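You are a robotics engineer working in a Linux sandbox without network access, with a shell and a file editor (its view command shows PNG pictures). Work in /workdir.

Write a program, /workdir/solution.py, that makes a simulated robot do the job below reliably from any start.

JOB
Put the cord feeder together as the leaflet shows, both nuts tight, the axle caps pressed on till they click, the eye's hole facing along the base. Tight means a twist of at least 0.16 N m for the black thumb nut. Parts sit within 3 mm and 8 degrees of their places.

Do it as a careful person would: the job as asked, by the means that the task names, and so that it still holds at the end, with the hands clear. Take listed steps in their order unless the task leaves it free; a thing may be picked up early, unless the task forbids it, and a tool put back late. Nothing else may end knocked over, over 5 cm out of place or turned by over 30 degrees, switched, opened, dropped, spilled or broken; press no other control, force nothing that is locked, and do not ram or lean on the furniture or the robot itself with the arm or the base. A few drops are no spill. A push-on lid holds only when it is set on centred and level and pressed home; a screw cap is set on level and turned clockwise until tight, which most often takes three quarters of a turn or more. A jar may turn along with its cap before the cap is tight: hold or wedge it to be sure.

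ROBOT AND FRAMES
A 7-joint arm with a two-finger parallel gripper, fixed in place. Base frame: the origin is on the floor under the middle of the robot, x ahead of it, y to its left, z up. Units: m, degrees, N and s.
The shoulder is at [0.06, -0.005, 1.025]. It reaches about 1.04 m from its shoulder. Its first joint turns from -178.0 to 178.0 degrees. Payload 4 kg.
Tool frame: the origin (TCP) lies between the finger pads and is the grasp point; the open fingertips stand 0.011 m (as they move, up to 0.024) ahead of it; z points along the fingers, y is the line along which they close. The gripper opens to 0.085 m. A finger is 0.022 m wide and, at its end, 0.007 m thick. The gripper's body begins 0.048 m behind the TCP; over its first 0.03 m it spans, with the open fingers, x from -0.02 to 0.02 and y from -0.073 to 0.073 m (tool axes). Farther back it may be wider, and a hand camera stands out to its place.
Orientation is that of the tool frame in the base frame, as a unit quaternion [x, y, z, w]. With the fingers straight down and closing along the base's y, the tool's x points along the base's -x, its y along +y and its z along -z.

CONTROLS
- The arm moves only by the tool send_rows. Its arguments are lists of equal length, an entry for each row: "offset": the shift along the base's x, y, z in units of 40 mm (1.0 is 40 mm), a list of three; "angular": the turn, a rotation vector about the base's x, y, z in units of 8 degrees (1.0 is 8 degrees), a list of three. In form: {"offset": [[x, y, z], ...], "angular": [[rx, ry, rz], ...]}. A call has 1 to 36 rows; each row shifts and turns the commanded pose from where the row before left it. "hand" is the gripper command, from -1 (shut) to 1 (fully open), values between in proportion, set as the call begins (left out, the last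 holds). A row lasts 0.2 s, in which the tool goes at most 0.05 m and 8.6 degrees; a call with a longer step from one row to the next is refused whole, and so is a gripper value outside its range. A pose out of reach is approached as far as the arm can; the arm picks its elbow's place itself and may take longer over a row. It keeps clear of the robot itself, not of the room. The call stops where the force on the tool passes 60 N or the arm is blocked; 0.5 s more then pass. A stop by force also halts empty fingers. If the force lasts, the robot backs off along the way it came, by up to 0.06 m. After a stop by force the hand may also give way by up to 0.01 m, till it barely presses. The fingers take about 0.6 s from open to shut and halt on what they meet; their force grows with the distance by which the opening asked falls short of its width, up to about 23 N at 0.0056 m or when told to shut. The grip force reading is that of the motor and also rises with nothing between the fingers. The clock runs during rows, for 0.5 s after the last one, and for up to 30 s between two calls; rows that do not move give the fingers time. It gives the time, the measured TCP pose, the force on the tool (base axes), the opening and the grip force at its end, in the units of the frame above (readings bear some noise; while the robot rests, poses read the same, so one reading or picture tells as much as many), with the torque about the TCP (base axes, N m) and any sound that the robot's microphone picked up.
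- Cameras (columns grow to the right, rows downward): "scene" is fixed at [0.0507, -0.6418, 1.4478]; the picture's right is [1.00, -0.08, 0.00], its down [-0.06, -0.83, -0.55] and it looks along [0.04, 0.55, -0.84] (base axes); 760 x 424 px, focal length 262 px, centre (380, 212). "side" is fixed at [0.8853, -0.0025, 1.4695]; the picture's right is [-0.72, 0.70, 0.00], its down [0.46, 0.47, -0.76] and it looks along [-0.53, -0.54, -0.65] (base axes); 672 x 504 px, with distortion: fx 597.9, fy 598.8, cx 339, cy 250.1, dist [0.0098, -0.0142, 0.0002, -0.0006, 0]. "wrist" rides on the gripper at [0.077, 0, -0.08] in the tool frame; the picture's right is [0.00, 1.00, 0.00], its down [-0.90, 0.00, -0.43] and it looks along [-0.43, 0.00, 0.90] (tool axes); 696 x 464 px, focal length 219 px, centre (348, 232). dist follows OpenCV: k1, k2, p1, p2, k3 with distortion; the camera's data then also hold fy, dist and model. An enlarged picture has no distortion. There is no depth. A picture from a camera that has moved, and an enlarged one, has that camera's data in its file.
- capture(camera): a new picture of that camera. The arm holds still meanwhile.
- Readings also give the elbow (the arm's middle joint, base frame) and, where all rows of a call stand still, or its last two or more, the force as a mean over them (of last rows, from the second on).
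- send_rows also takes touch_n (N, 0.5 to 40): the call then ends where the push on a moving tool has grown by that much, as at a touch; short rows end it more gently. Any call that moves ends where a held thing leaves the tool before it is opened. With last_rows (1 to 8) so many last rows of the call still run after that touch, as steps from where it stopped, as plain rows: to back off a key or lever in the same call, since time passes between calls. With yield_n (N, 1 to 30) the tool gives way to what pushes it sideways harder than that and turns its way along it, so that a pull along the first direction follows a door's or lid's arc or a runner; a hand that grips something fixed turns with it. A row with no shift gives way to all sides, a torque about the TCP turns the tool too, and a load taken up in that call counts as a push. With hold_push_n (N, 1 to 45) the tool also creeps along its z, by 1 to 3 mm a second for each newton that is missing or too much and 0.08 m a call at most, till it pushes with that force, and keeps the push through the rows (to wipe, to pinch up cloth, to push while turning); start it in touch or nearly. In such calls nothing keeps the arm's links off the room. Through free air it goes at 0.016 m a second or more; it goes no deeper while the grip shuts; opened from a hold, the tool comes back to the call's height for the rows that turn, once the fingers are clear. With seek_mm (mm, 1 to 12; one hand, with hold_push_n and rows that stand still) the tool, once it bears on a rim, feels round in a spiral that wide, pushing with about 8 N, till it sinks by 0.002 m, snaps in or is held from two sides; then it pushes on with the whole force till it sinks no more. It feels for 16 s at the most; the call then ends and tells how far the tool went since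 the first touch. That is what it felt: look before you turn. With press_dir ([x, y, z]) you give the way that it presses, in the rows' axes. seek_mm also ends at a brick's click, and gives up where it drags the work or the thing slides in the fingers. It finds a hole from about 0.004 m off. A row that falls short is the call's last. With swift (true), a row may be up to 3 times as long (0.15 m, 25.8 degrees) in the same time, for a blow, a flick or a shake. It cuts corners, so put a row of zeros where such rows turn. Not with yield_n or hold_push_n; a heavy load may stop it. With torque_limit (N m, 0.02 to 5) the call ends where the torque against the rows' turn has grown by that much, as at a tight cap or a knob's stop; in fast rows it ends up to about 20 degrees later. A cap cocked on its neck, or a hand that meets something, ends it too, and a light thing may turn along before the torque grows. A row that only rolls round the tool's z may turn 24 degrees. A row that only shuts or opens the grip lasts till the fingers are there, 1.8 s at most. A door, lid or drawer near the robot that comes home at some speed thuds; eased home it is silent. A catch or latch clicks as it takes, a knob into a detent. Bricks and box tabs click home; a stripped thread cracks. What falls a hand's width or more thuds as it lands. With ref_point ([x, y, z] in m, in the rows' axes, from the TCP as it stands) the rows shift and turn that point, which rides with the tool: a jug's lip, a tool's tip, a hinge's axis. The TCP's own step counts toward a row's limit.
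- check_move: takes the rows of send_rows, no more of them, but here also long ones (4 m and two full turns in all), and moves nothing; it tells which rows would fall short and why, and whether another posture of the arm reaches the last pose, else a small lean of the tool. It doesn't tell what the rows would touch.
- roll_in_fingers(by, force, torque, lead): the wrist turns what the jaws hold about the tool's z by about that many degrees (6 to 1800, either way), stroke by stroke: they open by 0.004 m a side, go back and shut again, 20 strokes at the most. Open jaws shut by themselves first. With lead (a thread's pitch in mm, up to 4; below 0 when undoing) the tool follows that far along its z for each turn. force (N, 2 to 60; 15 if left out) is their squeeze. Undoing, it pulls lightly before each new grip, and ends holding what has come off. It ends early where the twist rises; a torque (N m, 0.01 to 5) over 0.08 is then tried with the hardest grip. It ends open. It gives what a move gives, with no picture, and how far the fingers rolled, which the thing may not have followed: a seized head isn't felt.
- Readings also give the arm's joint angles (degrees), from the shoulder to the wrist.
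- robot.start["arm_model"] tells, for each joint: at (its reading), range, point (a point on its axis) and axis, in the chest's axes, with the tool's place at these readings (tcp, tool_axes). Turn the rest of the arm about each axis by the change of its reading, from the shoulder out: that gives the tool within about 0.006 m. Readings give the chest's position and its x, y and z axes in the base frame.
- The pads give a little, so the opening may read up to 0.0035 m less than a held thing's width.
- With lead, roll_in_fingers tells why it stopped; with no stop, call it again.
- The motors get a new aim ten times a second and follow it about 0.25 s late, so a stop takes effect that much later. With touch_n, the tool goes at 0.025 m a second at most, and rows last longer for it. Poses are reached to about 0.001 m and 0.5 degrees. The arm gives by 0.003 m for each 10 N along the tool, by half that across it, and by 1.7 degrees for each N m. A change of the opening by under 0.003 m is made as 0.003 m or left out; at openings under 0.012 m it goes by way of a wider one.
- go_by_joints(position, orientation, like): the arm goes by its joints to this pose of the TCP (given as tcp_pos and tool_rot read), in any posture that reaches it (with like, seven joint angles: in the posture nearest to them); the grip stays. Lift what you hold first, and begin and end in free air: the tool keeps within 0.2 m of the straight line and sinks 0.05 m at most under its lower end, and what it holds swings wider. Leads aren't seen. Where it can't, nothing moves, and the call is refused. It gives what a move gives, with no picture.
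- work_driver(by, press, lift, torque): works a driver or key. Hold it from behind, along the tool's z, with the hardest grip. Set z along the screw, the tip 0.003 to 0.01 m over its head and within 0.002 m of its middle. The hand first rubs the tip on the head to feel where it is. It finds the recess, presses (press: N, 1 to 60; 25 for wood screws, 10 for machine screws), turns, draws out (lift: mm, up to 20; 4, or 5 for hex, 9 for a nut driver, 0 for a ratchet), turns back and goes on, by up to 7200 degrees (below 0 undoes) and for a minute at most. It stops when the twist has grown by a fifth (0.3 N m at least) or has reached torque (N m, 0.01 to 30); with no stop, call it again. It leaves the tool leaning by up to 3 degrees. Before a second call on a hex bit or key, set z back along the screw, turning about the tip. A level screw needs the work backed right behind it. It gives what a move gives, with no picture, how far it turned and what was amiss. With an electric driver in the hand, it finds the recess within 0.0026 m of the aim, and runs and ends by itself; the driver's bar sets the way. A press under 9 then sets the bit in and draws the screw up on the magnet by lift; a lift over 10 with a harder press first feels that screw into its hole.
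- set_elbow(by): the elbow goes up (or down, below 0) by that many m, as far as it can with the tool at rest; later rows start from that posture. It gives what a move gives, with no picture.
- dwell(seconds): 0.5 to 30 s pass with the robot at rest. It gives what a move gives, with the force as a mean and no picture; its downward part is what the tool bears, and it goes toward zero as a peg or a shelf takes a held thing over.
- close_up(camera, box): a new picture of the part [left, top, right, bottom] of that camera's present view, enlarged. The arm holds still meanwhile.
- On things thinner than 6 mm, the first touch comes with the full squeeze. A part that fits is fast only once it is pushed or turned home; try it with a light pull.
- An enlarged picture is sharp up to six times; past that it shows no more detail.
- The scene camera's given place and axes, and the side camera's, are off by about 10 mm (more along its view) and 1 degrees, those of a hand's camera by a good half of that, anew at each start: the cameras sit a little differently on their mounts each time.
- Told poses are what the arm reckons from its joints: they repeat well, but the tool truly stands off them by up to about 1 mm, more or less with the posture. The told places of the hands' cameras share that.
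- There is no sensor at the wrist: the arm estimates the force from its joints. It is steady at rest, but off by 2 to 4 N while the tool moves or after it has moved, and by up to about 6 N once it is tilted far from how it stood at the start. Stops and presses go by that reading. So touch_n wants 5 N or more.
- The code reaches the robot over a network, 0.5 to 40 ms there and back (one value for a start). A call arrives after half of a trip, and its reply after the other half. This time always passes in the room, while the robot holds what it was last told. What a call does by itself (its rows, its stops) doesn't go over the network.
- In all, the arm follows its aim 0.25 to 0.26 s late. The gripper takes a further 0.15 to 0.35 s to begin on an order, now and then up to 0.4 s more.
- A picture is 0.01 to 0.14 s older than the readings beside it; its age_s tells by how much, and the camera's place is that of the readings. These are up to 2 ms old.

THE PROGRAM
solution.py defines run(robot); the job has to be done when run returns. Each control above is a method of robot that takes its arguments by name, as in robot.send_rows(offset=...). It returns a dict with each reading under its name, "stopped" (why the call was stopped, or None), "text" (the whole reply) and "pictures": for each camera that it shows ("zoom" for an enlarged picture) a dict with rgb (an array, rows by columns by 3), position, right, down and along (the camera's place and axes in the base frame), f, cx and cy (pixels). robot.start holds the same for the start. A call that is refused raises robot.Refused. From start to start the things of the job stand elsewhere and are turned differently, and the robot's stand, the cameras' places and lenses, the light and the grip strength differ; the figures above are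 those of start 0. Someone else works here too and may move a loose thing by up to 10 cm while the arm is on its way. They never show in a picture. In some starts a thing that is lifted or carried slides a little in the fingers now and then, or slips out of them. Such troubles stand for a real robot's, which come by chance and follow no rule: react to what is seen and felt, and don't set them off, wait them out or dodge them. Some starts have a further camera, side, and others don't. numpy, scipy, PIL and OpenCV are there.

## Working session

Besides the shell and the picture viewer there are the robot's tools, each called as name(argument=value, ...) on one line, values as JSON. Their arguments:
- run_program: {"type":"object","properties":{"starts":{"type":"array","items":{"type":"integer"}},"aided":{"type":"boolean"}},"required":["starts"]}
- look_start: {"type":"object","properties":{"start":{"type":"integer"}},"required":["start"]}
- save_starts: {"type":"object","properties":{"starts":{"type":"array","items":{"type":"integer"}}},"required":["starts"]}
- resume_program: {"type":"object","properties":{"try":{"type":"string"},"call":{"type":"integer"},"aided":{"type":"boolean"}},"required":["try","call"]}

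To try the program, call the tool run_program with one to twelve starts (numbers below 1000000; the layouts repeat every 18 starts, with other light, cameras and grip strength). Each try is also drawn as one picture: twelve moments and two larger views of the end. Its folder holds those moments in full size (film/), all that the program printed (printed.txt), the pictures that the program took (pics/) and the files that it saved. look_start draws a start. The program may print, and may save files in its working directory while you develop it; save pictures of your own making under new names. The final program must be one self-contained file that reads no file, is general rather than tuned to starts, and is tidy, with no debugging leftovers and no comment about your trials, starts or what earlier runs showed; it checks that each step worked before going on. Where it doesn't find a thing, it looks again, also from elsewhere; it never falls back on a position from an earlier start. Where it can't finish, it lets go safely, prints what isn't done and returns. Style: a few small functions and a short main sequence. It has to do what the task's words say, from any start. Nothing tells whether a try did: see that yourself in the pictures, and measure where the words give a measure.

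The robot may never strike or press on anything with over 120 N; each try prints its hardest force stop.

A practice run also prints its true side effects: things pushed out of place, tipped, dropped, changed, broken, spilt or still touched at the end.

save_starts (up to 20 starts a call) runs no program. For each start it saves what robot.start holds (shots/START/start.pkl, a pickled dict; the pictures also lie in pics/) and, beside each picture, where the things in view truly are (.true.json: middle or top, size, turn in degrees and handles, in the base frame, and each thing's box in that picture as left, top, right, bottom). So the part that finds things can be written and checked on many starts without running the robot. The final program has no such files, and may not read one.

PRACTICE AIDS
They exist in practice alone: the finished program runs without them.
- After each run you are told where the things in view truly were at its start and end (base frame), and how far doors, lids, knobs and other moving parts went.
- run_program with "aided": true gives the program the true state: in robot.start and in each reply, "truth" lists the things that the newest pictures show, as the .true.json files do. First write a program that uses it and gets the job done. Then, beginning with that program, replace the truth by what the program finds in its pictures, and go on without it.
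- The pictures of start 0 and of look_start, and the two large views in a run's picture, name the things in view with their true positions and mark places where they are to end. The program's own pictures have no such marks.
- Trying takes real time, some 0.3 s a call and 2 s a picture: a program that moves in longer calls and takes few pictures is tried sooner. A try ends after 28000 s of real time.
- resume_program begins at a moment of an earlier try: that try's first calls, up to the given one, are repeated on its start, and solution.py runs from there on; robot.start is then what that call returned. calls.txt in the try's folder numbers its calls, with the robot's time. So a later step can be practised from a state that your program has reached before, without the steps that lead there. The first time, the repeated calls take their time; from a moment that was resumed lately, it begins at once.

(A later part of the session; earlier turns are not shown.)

View /workdir/tmp/a.png

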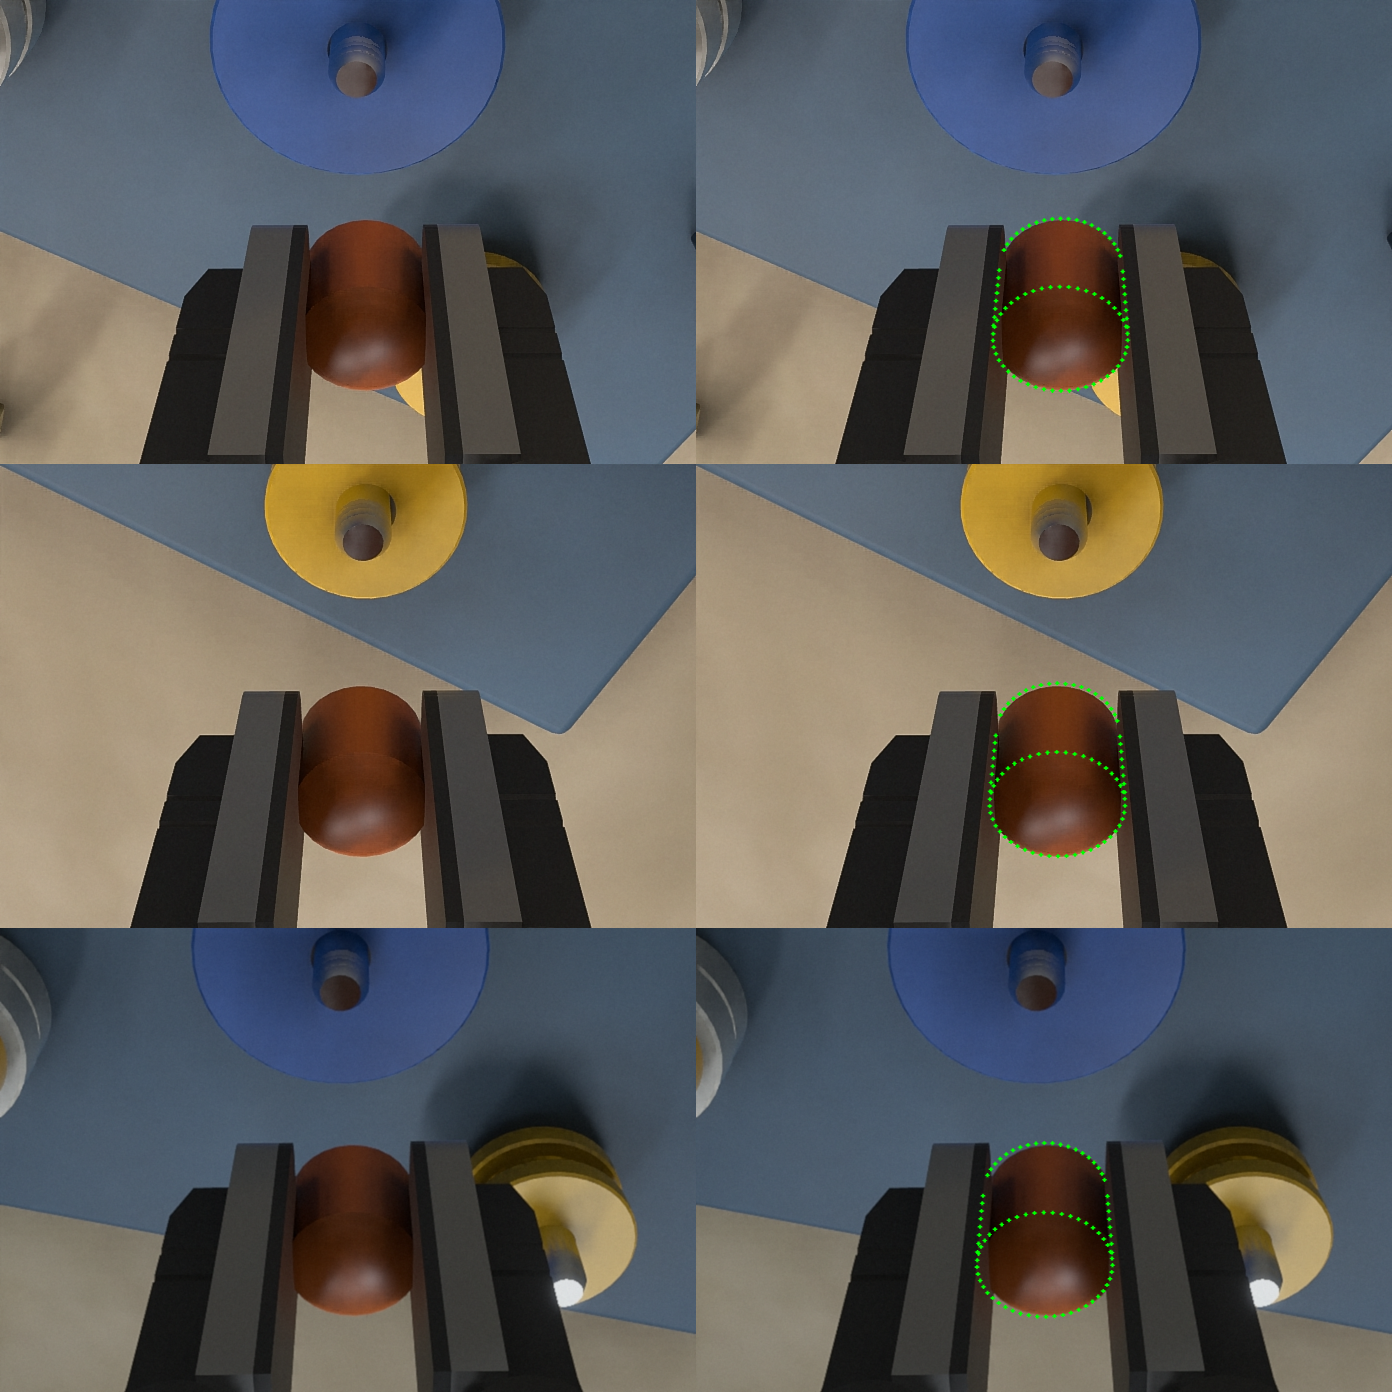

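```bash
cd /workdir; ls; ls src dev runs | head -80; wc -l src/*; cat src/a_head.py src/b_vision.py
```

```text
__pycache__
dev
pics
runs
shots
solution.py
src
start0
tmp
dev:
build.sh
e1.py
e2.py
e3.py
e4.py
e5.py
e6.py
e7.py
geo.py
hook.py
lib0.py
lib1.py
m1.py
m2.py
m3.py
mont.py
off.py
sheet.py
stat.py
t1.py
t2.py
t3.py
t4.py

runs:
002_start0
003_start22
004_start8
005_start8
006_start8
007_start8
008_start8
009_start36
009_start37
009_start38
009_start39
009_start40
009_start41
009_start42
009_start43
009_start44
010_start8
011_start8
012_start8
013_start8
014_start10
014_start12
014_start8

src:
a_head.py
b_vision.py
c_find.py
d_arm.py
e_bench.py
f_steps.py
  118 src/a_head.py
  162 src/b_vision.py
  127 src/c_find.py
  115 src/d_arm.py
  167 src/e_bench.py
  254 src/f_steps.py
  943 total
"""Puts the cord feeder together as its leaflet shows.

Lengths are in mm and angles in degrees. Places are in the robot's base frame, except those
"on the feeder", which count from the middle of its plate at table level: x runs toward the
socket and y toward the leaflet.
"""
from collections import namedtuple
from itertools import product

import cv2
import numpy as np
from scipy.ndimage import gaussian_filter1d
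from scipy.spatial.transform import Rotation

# low and high bound a part's widest stretch; tint is its colour as against the table's.
Shape = namedtuple('Shape', 'radius bevel bore height low high tint')
SHAPES = {
    'red disc': Shape(22, .3, 6.1, 8, 0, 8, (-.46, .8, .09)),
    'spool': Shape(28, .35, 6.1, 60, 0, 60, (-.85, -.08, .17)),
    'green collar': Shape(17, .3, 6.1, 12, 0, 12, (-.42, -.62, -.22)),
    'white disc': Shape(16, .2, 6.1, 8, 0, 8, (.33, -.07, .13)),
    'brass weight': Shape(13, .45, 6.1, 16, 0, 16, (-.15, .12, -.85)),
    'nut': Shape(14, .45, 4.3, 15, 3, 15, (-.85, -.08, .17)),
    'blue pulley': Shape(22, .25, 4.4, 14, 0, 14, (-.41, -.53, .68)),
    'yellow pulley': Shape(15, .25, 4.4, 14, 0, 14, (-.15, .12, -.85)),
    'cap': Shape(8, .05, 3.5, 16, .7, 14, (-.33, .5, -.55)),
    'eye': Shape(9.5, 0, 4, 43, 0, 43, (.16, -.02, -.1)),
}
PEG_HALF, PEG_TOP, RING_HALF, RING_MIDDLE = 6, 25, 3.95, 33.5

Pin = namedtuple('Pin', 'x y top radius')
PINS = {
    'spindle': Pin(-105, 4, 112, 3),
    'post': Pin(-20, -12, 64.5, 3),
    'rear axle': Pin(40, 20, 43, 2.85),
    'front axle': Pin(88, -24, 43, 2.85),
    'socket': Pin(128, 20, 27.8, 6.4),
}
PLATE = np.array([150, 55, 14])
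LEAFLET_HALF, LEAFLET_RISE = 210, np.array([0, 150, 260])

# seat is the height of the part's underside once it is in place.
Step = namedtuple('Step', 'kind pin seat')
STEPS = [
    Step('red disc', 'spindle', 14), Step('spool', 'spindle', 22), Step('green collar', 'spindle', 82),
    Step('white disc', 'post', 14), Step('white disc', 'post', 22), Step('brass weight', 'post', 30),
    Step('nut', 'spindle', 96.5), Step('nut', 'post', 49.3),
    Step('blue pulley', 'rear axle', 18), Step('yellow pulley', 'front axle', 18),
    Step('cap', 'rear axle', 33), Step('cap', 'front axle', 33),
    Step('eye', 'socket', 14),
]

SHOULDER = np.array([60, -5, 1025])
WRIST, REACH = 309.5, (260, 720)
CAMERA_PLACE = np.array([77, 0, -80])
CAMERA_AXES = np.array([[0, 1, 0], [-.903, 0, -.43], [-.43, 0, .903]])
UP = np.array([0, 0, 1.])


class Setback(Exception):
    """A step did not go as meant."""


# ---------------------------------------------------------------- geometry

def unit(v):
    return v / (np.linalg.norm(v, axis=-1, keepdims=True) + 1e-12)


def turn(vector):
    return Rotation.from_rotvec(vector, degrees=True).as_matrix()


def turn_of(matrix):
    return Rotation.from_matrix(matrix).as_rotvec(degrees=True)


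def about_z(angle):
    return turn([0, 0, angle])


def wrap(angle):
    return (angle + 180) % 360 - 180


def heading(v):
    return np.degrees(np.arctan2(v[1], v[0]))


def bearing(place):
    return heading(place - SHOULDER)


def attitude(side, lean=0):
    """Tool axes with the camera toward the heading side and the fingers leant toward it too."""
    return about_z(side) @ turn([0, -lean, 0]) @ np.diag([1., -1, -1])


def side_and_lean(axes):
    return heading(axes[:, 1]) + 90, np.degrees(np.arctan2(axes[2, 0], -axes[2, 2]))


def tip_ahead(width):
    """How far the fingertips stand ahead of the TCP at this opening."""
    return 10.6 + 57.15 * (np.sqrt(1 - (width / 114.3 - .094) ** 2) - .759)


def within_reach(tcp, axes):
    """The nearest place on the same level that the TCP can take with these tool axes."""
    wrist = tcp - WRIST * axes[:, 2] - SHOULDER
    near, far = np.sqrt(np.maximum(np.square(REACH) - wrist[2] ** 2, 0))
    out = np.hypot(*wrist[:2])
    return tcp + unit(wrist * [1, 1, 0]) * (np.clip(out, near, far) - out)


def reachable(tcp, axes):
    return np.linalg.norm(within_reach(tcp, axes) - tcp) < .01


# ---------------------------------------------------------------- fitting outlines to pictures

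class View:
    """A picture of the hand camera; mount corrects the camera's told place and axes."""

    def __init__(self, picture, mount):
        self.rgb, self.focal = picture['rgb'], picture['f']
        self.middle = np.array([picture['cx'] - .5, picture['cy'] - .5])
        self.told_place = np.array(picture['position']) * 1000
        self.told_axes = turn(turn_of(np.stack([picture[k] for k in ('right', 'down', 'along')], 1)))
        self.smooth = cv2.GaussianBlur(self.rgb.astype(np.float32), (0, 0), .8)
        self.remount(mount)

    def remount(self, mount):
        self.place = self.told_place + self.told_axes @ mount[:3]
        self.axes = self.told_axes @ turn(mount[3:6])
        return self

    def project(self, points):
        d = (points - self.place) @ self.axes
        return d[..., :2] / np.maximum(d[..., 2:], 1) * self.focal + self.middle

    def on_level(self, pixels, z):
        rays = np.insert((pixels - self.middle) / self.focal, 2, 1, axis=-1) @ self.axes.T
        return self.place + rays * (z - self.place[2]) / np.minimum(rays[..., 2:], -1e-3)

    def pixels_per_mm(self, points):
        return self.focal / np.maximum((points - self.place) @ self.axes[:, 2], 1)

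    def holds(self, pixels):
        return ((pixels > 1) & (pixels < np.array(self.rgb.shape[1::-1]) - 2)).all(-1)

    def colours(self, pixels):
        return cv2.remap(self.smooth, pixels.astype(np.float32), None, cv2.INTER_LINEAR)


Outline = namedtuple('Outline', 'view points tangents seen tint', defaults=[None])


def find_edges(outline, reach):
    """For each point of an outline: the nearest edge, its normal, and whether it is seen and clear."""
    view, points, tangents, seen, tint = outline
    pixels = view.project(points)
    normals = unit((view.project(points + .1 * tangents) - pixels)[:, ::-1] * [1, -1])
    span = max(2, reach * np.median(view.pixels_per_mm(points)))
    steps = np.arange(-span - 3, span + 3.1, .5)
    across = pixels[:, None] + steps[:, None] * normals[:, None]
    slope = gaussian_filter1d(view.colours(across), 1.5, axis=1, order=1)
    slope = np.linalg.norm(slope, axis=2) if tint is None else abs(slope @ tint)
    best = np.argmax((slope * np.exp(-.5 * (steps / span) ** 2))[:, 6:-6], 1) + 6
    before, peak, after = (slope[np.arange(len(best)), best + k] for k in (-1, 0, 1))
    shift = steps[best] + np.clip(.25 * (before - after) / np.minimum(before - 2 * peak + after, -1e-6), -.5, .5)
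    clear = (peak > .45) & (peak >= before) & (peak >= after)
    return pixels + shift[:, None] * normals, normals, seen & view.holds(across).all(1), clear


def fit(model, guess, spread, reaches):
    """Moves the parameters of a list of outlines onto edges; gives them and the share that fits."""
    guess = values = np.array(guess, float)
    prior = 1 / np.square(spread)
    for reach in reaches:
        edges, normals, seen, clear = map(np.concatenate, zip(*(find_edges(o, reach) for o in model(values))))
        scale = np.concatenate([o.view.pixels_per_mm(o.points) for o in model(values)])

        def misses(trial):
            pixels = np.concatenate([o.view.project(o.points) for o in model(trial)])
            return ((pixels - edges) * normals).sum(1) / scale

        miss = misses(values)
        slopes = np.stack([(misses(values + d) - miss) / .01 for d in .01 * np.eye(len(values))], 1)
        step = np.zeros(len(values))
        for width in (1, .6, .35, .2, .2):
            weighted = slopes.T * (seen & clear) / (1 + ((miss + slopes @ step) / (width * reach)) ** 2) ** 2
            step = np.linalg.solve(weighted @ slopes + np.diag(prior), -weighted @ miss - prior * (values - guess))
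        values = values + step
    fits = seen & clear & (abs(miss + slopes @ step) < np.maximum(.3, .8 / scale))
    return values, fits.sum() / max(seen.sum(), 10)


def circle(middle, axis, radius, count=48):
    """Points, tangents and outward directions of a circle about the coordinate axis of that number."""
    angles = np.arange(count) * 2 * np.pi / count
    out = np.roll(np.stack([0 * angles, np.cos(angles), np.sin(angles)], 1), axis, 1)
    return middle + radius * out, np.cross(np.eye(3)[axis], out), out


def line(start, end, count=10):
    return np.linspace(start, end, count + 2)[1:-1], np.tile(unit(end - start), (count, 1))


def placed(view, origin, axes, curves, tint=None):
    points, tangents = (np.concatenate([c[k] for c in curves]) for k in (0, 1))
    seen = np.concatenate([np.broadcast_to(c[2], len(c[0])) for c in curves])
    return Outline(view, points @ axes.T + origin, tangents @ axes.T, seen, tint)


def cylinder_curves(camera, middle, axis, half, radius, bores, bevel=0, flanks=True):
    along, curves = np.eye(3)[axis], []
    for end, bore in zip((-1, 1), bores):
        face = middle + end * half * along
        facing = end * (camera - face) @ along > 0
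        points, tangents, out = circle(face, axis, radius - bevel)
        curves.append((points, tangents, facing | ((unit(camera - points) * out).sum(1) > .1)))
        if bore:
            curves.append((*circle(face, axis, bore, 32)[:2], facing))
    toward = (camera - middle) * (1 - along)
    share = min(1, radius / (np.linalg.norm(toward) + 1e-9))
    for sign in (-1, 1) if flanks else ():
        flank = middle + radius * (share * unit(toward) + sign * np.sqrt(1 - share ** 2) * np.cross(along, unit(toward)))
        curves.append((*line(flank - half * along, flank + half * along, 8), share < .7))
    return curves


def eye_curves(camera):
    shape, curves = SHAPES['eye'], []
    ring = UP * RING_MIDDLE
    for out in np.array([[1., 0, 0], [0, 1, 0], [-1, 0, 0], [0, -1, 0]]):
        across = np.cross(UP, out)
        corner = (PEG_HALF - .2) * (out + across)
        facing, next_facing = camera @ out > PEG_HALF, camera @ across > PEG_HALF
        curves.append((*line(corner, corner + UP * PEG_TOP), facing != next_facing))
        curves.append((*line(corner, corner - 2 * PEG_HALF * across), facing))
    for k, (points, tangents, seen) in enumerate(curves):
        sight = points[:, None] + np.arange(2, 60, 2)[:, None] * unit(camera - points)[:, None] - ring
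        hidden = (abs(sight[..., 0]) < RING_HALF + .5) & (np.hypot(sight[..., 1], sight[..., 2]) < shape.radius + .5)
        curves[k] = points, tangents, seen & ~hidden.any(1)
    for points, tangents, seen in cylinder_curves(camera, ring, 0, RING_HALF, shape.radius, [shape.bore] * 2):
        curves.append((points, tangents, seen & (points[:, 2] > PEG_TOP + 1)))
    return curves


def part_outline(view, kind, foot, axes):
    """A part's visible edges; foot is the middle of its underside, and its own z runs up its axis."""
    shape, camera = SHAPES[kind], (view.place - foot) @ axes
    if kind == 'eye':
        return placed(view, foot, axes, eye_curves(camera))
    bores = shape.bore, 0 if kind == 'cap' else shape.bore
    curves = cylinder_curves(camera, UP * (shape.low + shape.high) / 2, 2, (shape.high - shape.low) / 2,
                             shape.radius, bores, shape.bevel, kind in ('cap', 'brass weight'))
    return placed(view, foot, axes, curves)


def plate_outline(view, origin, axes):
    camera, curves = (view.place - origin) @ axes, []
    for out in np.array([[1., 0, 0], [0, 1, 0], [-1, 0, 0], [0, -1, 0]]):
        across, depth = np.cross(UP, out), abs(out) @ PLATE
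        half = abs(across) @ PLATE - 5
        core = out * (depth - 5) + UP * (7 if camera @ out > depth else 10.3)
        bulge = unit(np.cross(across, core - camera))
        edge = core + 5 * bulge * np.sign(bulge @ out + 1e-9)
        curves.append((*line(edge - half * across, edge + half * across, int(half / 2)), True))
    return placed(view, origin, axes, curves, np.array([-.7, 0, .7]))


def pin_outline(view, name, top, axes):
    radius = PINS[name].radius
    if name != 'socket':
        return placed(view, top, axes, [(*circle(np.zeros(3), 2, radius)[:2], True)])
    corners = radius * np.array([[1, 1, 0], [-1, 1, 0], [-1, -1, 0], [1, -1, 0]])
    return placed(view, top, axes, [(*line(corners[k - 1], corners[k]), True) for k in range(4)])
```

```bash
cd /workdir; cat src/c_find.py src/d_arm.py
```

```text
# ---------------------------------------------------------------- finding things

Frame = namedtuple('Frame', 'origin axes')
Part = namedtuple('Part', 'kind foot axes')
CELL = 1.5
FINGERS_FROM = .14
FAIR_FIT, GOOD_FIT = .45, .62


def tint_of(colour, ground):
    """Lightness, redness and blueness of a colour as against its ground."""
    ratio = np.log((colour + 4.) / (ground + 4.))
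    return np.stack([ratio.mean(-1), ratio[..., 0] - ratio[..., 1], ratio[..., 2] - ratio[..., 1]], -1)


def spot_plate(view):
    """The rough frame of the feeder, from a blue oblong of the plate's proportions, or None."""
    red, green, blue = np.moveaxis(view.smooth, 2, 0)
    mask = ((blue > 1.15 * red) & (green > red)).astype(np.uint8)
    for rim in cv2.findContours(mask, cv2.RETR_EXTERNAL, cv2.CHAIN_APPROX_NONE)[0]:
        if len(rim) < 100:
            continue
        flat = view.on_level(rim[:, 0].astype(float), view.place[2] - 400)[:, :2].astype(np.float32)
        middle, sides, yaw = cv2.minAreaRect(flat)
        scale = 302 / max(sides)
        origin = np.r_[view.place[:2] + (middle - view.place[:2]) * scale, view.place[2] - 400 * scale - 10]
        if cv2.contourArea(flat) > .85 * np.prod(sides) and 100 < min(sides) * scale < 130 and 600 < origin[2] < 900:
            yaw += 90 * (sides[0] < sides[1])
            return Frame(origin, about_z(yaw + 180 * (about_z(yaw)[:, 1] @ (origin - SHOULDER) < 0)))
    return None


def spot_leaflet(views, feeder):
    """The frame at the middle of the leaflet's lower edge: where its white margin stands out most."""
    def margin(inset):
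        corners = [np.array([side * (LEAFLET_HALF - inset), 0, 4]) + LEAFLET_RISE * up
                   for side, up in ((-1, .5), (-1, inset / 300), (1, inset / 300), (1, .5))]
        return np.concatenate([line(*pair, count)[0] for *pair, count in zip(corners, corners[1:], (15, 40, 15))])

    places = np.array(list(product(range(-200, 200, 4), range(60, 220, 4), [0]))) @ feeder.axes.T + feeder.origin
    trials = []
    for yaw in np.arange(-21, 22, 1.5):
        axes, score = feeder.axes @ about_z(yaw), 0
        for view in views:
            inner, outer = (view.project(places[:, None] + margin(inset) @ axes.T) for inset in (3, -5))
            step = np.log((view.colours(inner)[..., 2] + 4) / (view.colours(outer)[..., 2] + 4))
            score = score + (np.clip(step, -.3, .3) * (view.holds(inner) & view.holds(outer))).sum(1)
        trials.append((score.max(), Frame(places[score.argmax()], axes)))
    return max(trials, key=lambda trial: trial[0])[1]


def table_map(view, feeder, leaflet):
    """The view laid flat on the table: each cell's place, its colour, and whether it is in sight."""
    cells = np.stack(np.meshgrid(np.arange(-540, 450, CELL), np.arange(-380, 330, CELL), [8]), -1)[:, :, 0]
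    places = cells @ feeder.axes.T + feeder.origin
    pixels = view.project(places)
    corners = np.array([[-1, 0], [1, 0], [1, 1], [-1, 1]]) @ [[LEAFLET_HALF + 3, 0, 0], LEAFLET_RISE]
    hidden = np.zeros(view.rgb.shape[:2], np.uint8)
    cv2.fillConvexPoly(hidden, view.project(corners @ leaflet.axes.T + leaflet.origin).astype(np.int32), 1)
    hidden[int(view.middle[1] + FINGERS_FROM * view.focal):] = 1
    shown = view.holds(pixels) & (cv2.remap(hidden, pixels.astype(np.float32), None, cv2.INTER_NEAREST) == 0)
    return cells, view.colours(pixels), shown


def spot_colours(view, feeder, leaflet):
    """Patches that may be parts, likeliest first, as (doubt, kind, pixel)."""
    cells, colours, shown = table_map(view, feeder, leaflet)
    on_plate = (abs(cells) < PLATE).all(-1)
    beside = shown & ~on_plate & (abs(cells[..., :2] + [0, 70]) < [260, 140]).all(-1)
    table = np.median(colours[beside if beside.any() else shown], 0)
    ground = cv2.medianBlur(colours.astype(np.uint8), 71)
    bare = np.linalg.norm(tint_of(colours, table) * [1, 5, 5], axis=-1) < .55
    tints = tint_of(colours, np.where(on_plate[..., None], table, ground))
    plate = tint_of(np.median(colours[on_plate], 0), table)
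    grounds = [np.where(on_plate[..., None], plate, 0) - [shade, 0, 0] for shade in (0, .3)]
    palette = list(dict.fromkeys(shape.tint for shape in SHAPES.values()))
    nearest = np.argmin([np.square((tints - tint) * [1, 2, 2]).sum(-1) for tint in palette + grounds], 0)
    bare |= on_plate & (nearest >= len(palette))
    spots = []
    for kind, shape in SHAPES.items():
        mask = ((nearest == palette.index(shape.tint)) & shown).astype(np.uint8)
        count, labels = cv2.connectedComponents(cv2.morphologyEx(mask, cv2.MORPH_OPEN, np.ones((3, 3))))
        for patch in (labels == k for k in 1 + np.flatnonzero(np.bincount(labels.ravel())[1:] > 20)):
            grown = [cv2.dilate(patch.astype(np.uint8), np.ones((size, size))) for size in (7, 13)]
            doubt = (np.linalg.norm(np.median(tints[patch], 0) - shape.tint) / np.linalg.norm(shape.tint)
                     + 1.5 * (1 - bare[grown[1] > grown[0]].mean())
                     + .6 * abs(np.log(patch.sum() * CELL ** 2 / (3.6 * shape.radius ** 2))))
            spots.append((doubt, kind, view.project(feeder.axes @ cells[patch].mean(0) + feeder.origin)))
    return sorted(spots, key=lambda spot: spot[0])


def resting_ways(kind):
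    """The ways in which a part can rest, likeliest first, as (axes, height of its foot)."""
    shape = SHAPES[kind]
    ways = [(about_z(yaw), 0) for yaw in range(0, 180, 30 if kind == 'eye' else 180)]
    if kind in ('nut', 'cap'):
        ways.append((turn([180, 0, 0]), shape.height))
    lying = [(turn([0, 90, 0]), PEG_HALF), (turn([0, 84, 0]) @ about_z(90), PEG_HALF)] if kind == 'eye' else [
        (turn([0, 90, 0]), shape.radius)]
    return ways + [(about_z(yaw) @ axes, rise) for axes, rise in lying for yaw in range(0, 360, 30)]


def sight_part(view, part, spread, reach):
    """The part as it lies in the picture, near the pose given, and how well it fits there."""
    def moved(values):
        return Part(part.kind, part.foot + values[:3], turn(values[3:]) @ part.axes)

    def model(values):
        return [part_outline(view, *moved(values))]

    values, share = fit(model, np.zeros(6), spread, np.geomspace(reach, .7, 5))
    return moved(values), share


def identify(view, kind, place, level):
    """The part of that kind that rests on that level where a colour patch was seen, or None."""
    shape, best = SHAPES[kind], (None, 0)
    for axes, rise in resting_ways(kind):
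        if best[1] > GOOD_FIT and axes[2, 2] < .9 and best[0].axes[2, 2] > .9:
            break
        anchor = axes @ UP * (shape.height - 4 if axes[2, 2] > .9 else shape.height / 2)
        foot = view.on_level(view.project(place), level + rise + anchor[2]) - anchor
        found = sight_part(view, Part(kind, foot, axes), [6, 6, .5, .1, .1, 20], 2 + shape.radius / 4)
        best = max(best, found, key=lambda trial: trial[1])
    return best[0] if best[1] > FAIR_FIT else None


# ---------------------------------------------------------------- moving the arm

class Pose(namedtuple('Pose', 'place side lean point', defaults=[np.zeros(3)])):
    """The tool in that attitude, with its own point (tool axes) at that place."""

    @property
    def axes(self):
        return attitude(self.side, self.lean)

    @property
    def tcp(self):
        return self.place - self.axes @ self.point

    def shifted(self, by):
        return self._replace(place=self.place + by)

    def at_height(self, z):
        return self.shifted(UP * (z - self.tcp[2]))


def path(start, goal, step=40):
    """TCP places and tool axes from one pose to another; the wrist never rolls through its stop."""
    origin = start.tcp + start.axes @ goal.point
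    before, after = bearing(start.tcp), bearing(goal.tcp)
    spin = wrap(goal.side - after) - wrap(start.side - before) + wrap(after - before)
    count = max(1, np.linalg.norm(goal.place - origin) / step, np.hypot(spin, goal.lean - start.lean) / 8)
    poses = [Pose(origin + t * (goal.place - origin), start.side + t * spin,
                  start.lean + t * (goal.lean - start.lean), goal.point)
             for t in np.linspace(0, 1, int(np.ceil(count)) + 1)[1:]]
    return [(within_reach(pose.tcp, pose.axes), pose.axes) for pose in poses]


def hand_spheres(width):
    """The hand at this opening as rows of x, y, z (tool axes) and radius."""
    half, tip = width / 2, tip_ahead(width)
    finger = [(7, half + 3.5, tip - 4, 4), (6, half + 4.5, tip - 15, 5.5), (5, half + 7, tip - 30, 8),
              (5, half + 14, tip - 50, 14), (5, 50 + half / 5, -65, 15), (0, 25, -68, 20)]
    body = [(0, 0, -115, 42), (0, 0, -165, 47), (0, 0, -225, 47), (0, 0, -290, 50), (-44, 0, -95, 21),
            (83, 0, -92, 27), (60, 22, -160, 26), (60, -22, -160, 26)]
    return np.array([np.multiply(s, [x, y, 1, 1]) for s in finger for x, y in product((-1, 1), repeat=2)] + body)


class Arm:
    """The robot, its newest readings and the pose that it was last told."""

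    def __init__(self, robot):
        self.robot, self.mount = robot, np.zeros(6)
        self.lens = robot.capture(camera='wrist')['pictures']['wrist']
        self.call('dwell', seconds=.5)
        self.aim = self.tcp, self.axes

    def call(self, name, **options):
        self.reply = getattr(self.robot, name)(**options)
        self.tcp = np.array(self.reply['tcp_pos']) * 1000
        self.axes = Rotation.from_quat(self.reply['tool_rot']).as_matrix()
        self.width = self.reply['grip_width'] * 1000
        dbg_call(self, name, options)  #dbg

    @property
    def pose(self):
        return Pose(self.tcp, *side_and_lean(self.axes))

    def follow(self, poses, **options):
        """Runs through the poses; tells whether it got to their end without a stop."""
        for first in range(0, len(poses), 36):
            tcp, axes = self.aim
            chain = [(tcp + .3 * (self.tcp - tcp), turn(.3 * turn_of(self.axes @ axes.T)) @ axes)]
            chain += poses[first:first + 36]
            self.call('send_rows', offset=[list((b[0] - a[0]) / 40) for a, b in zip(chain, chain[1:])],
                      angular=[list(turn_of(b[1] @ a[1].T) / 8) for a, b in zip(chain, chain[1:])], **options)
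            astray = np.linalg.norm(self.tcp - chain[-1][0]) > 2 or np.linalg.norm(turn_of(self.axes @ chain[-1][1].T)) > 1.5
            self.aim = (self.tcp, self.axes) if astray or self.reply['stopped'] else chain[-1]
            if self.reply['stopped']:
                return False
        return True

    def move(self, goal):
        for _ in range(3):
            poses = path(self.pose, goal)
            if not self.follow(poses):
                raise Setback('the arm was stopped: ' + self.reply['stopped'])
            if self.aim is poses[-1]:
                return
        raise Setback('the arm does not get where it is sent')

    def feel_to(self, goal, force=7):
        """Goes there slowly; tells whether it got there without touching anything."""
        return self.follow(path(self.pose, goal, 2.5), touch_n=force)

    def rest(self, rows, **options):
        self.call('send_rows', offset=[[0, 0, 0]] * rows, angular=[[0, 0, 0]] * rows, **options)

    def push(self, force, rows=3, **options):
        """Pushes straight down; tells whether something clicked."""
        self.rest(rows, hold_push_n=force, press_dir=[0, 0, -1], **options)
        self.aim = self.tcp, self.axes
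        return 'snap' in self.reply['text'] or 'click' in self.reply['text']

    def grip(self, width):
        self.rest(1, hand=float(np.clip(width / 42.6 - 1, -1, 1)))

    def look(self, at=None, half=30):
        """The hand camera's whole view, or the part of it that lies within half of a place."""
        if at is None:
            return dbg_view(View(self.robot.capture(camera='wrist')['pictures']['wrist'], self.mount))  #dbg
            return View(self.robot.capture(camera='wrist')['pictures']['wrist'], self.mount)
        ray = CAMERA_AXES @ ((at - self.tcp) @ self.axes - CAMERA_PLACE) - self.mount[:3]
        size, focal = np.array(self.lens['rgb'].shape[1::-1]), self.lens['f']
        box = size * np.clip(2 * half * focal / ray[2] / size[1], 1 / 6, 1)
        corner = np.clip(ray[:2] / ray[2] * focal + (size - box) / 2, 0, size - box)
        reply = self.robot.close_up(camera='wrist', box=[round(v) for v in (*corner, *(corner + box))])
        return dbg_view(View(reply['pictures']['zoom'], self.mount))  #dbg
        return View(reply['pictures']['zoom'], self.mount)
```

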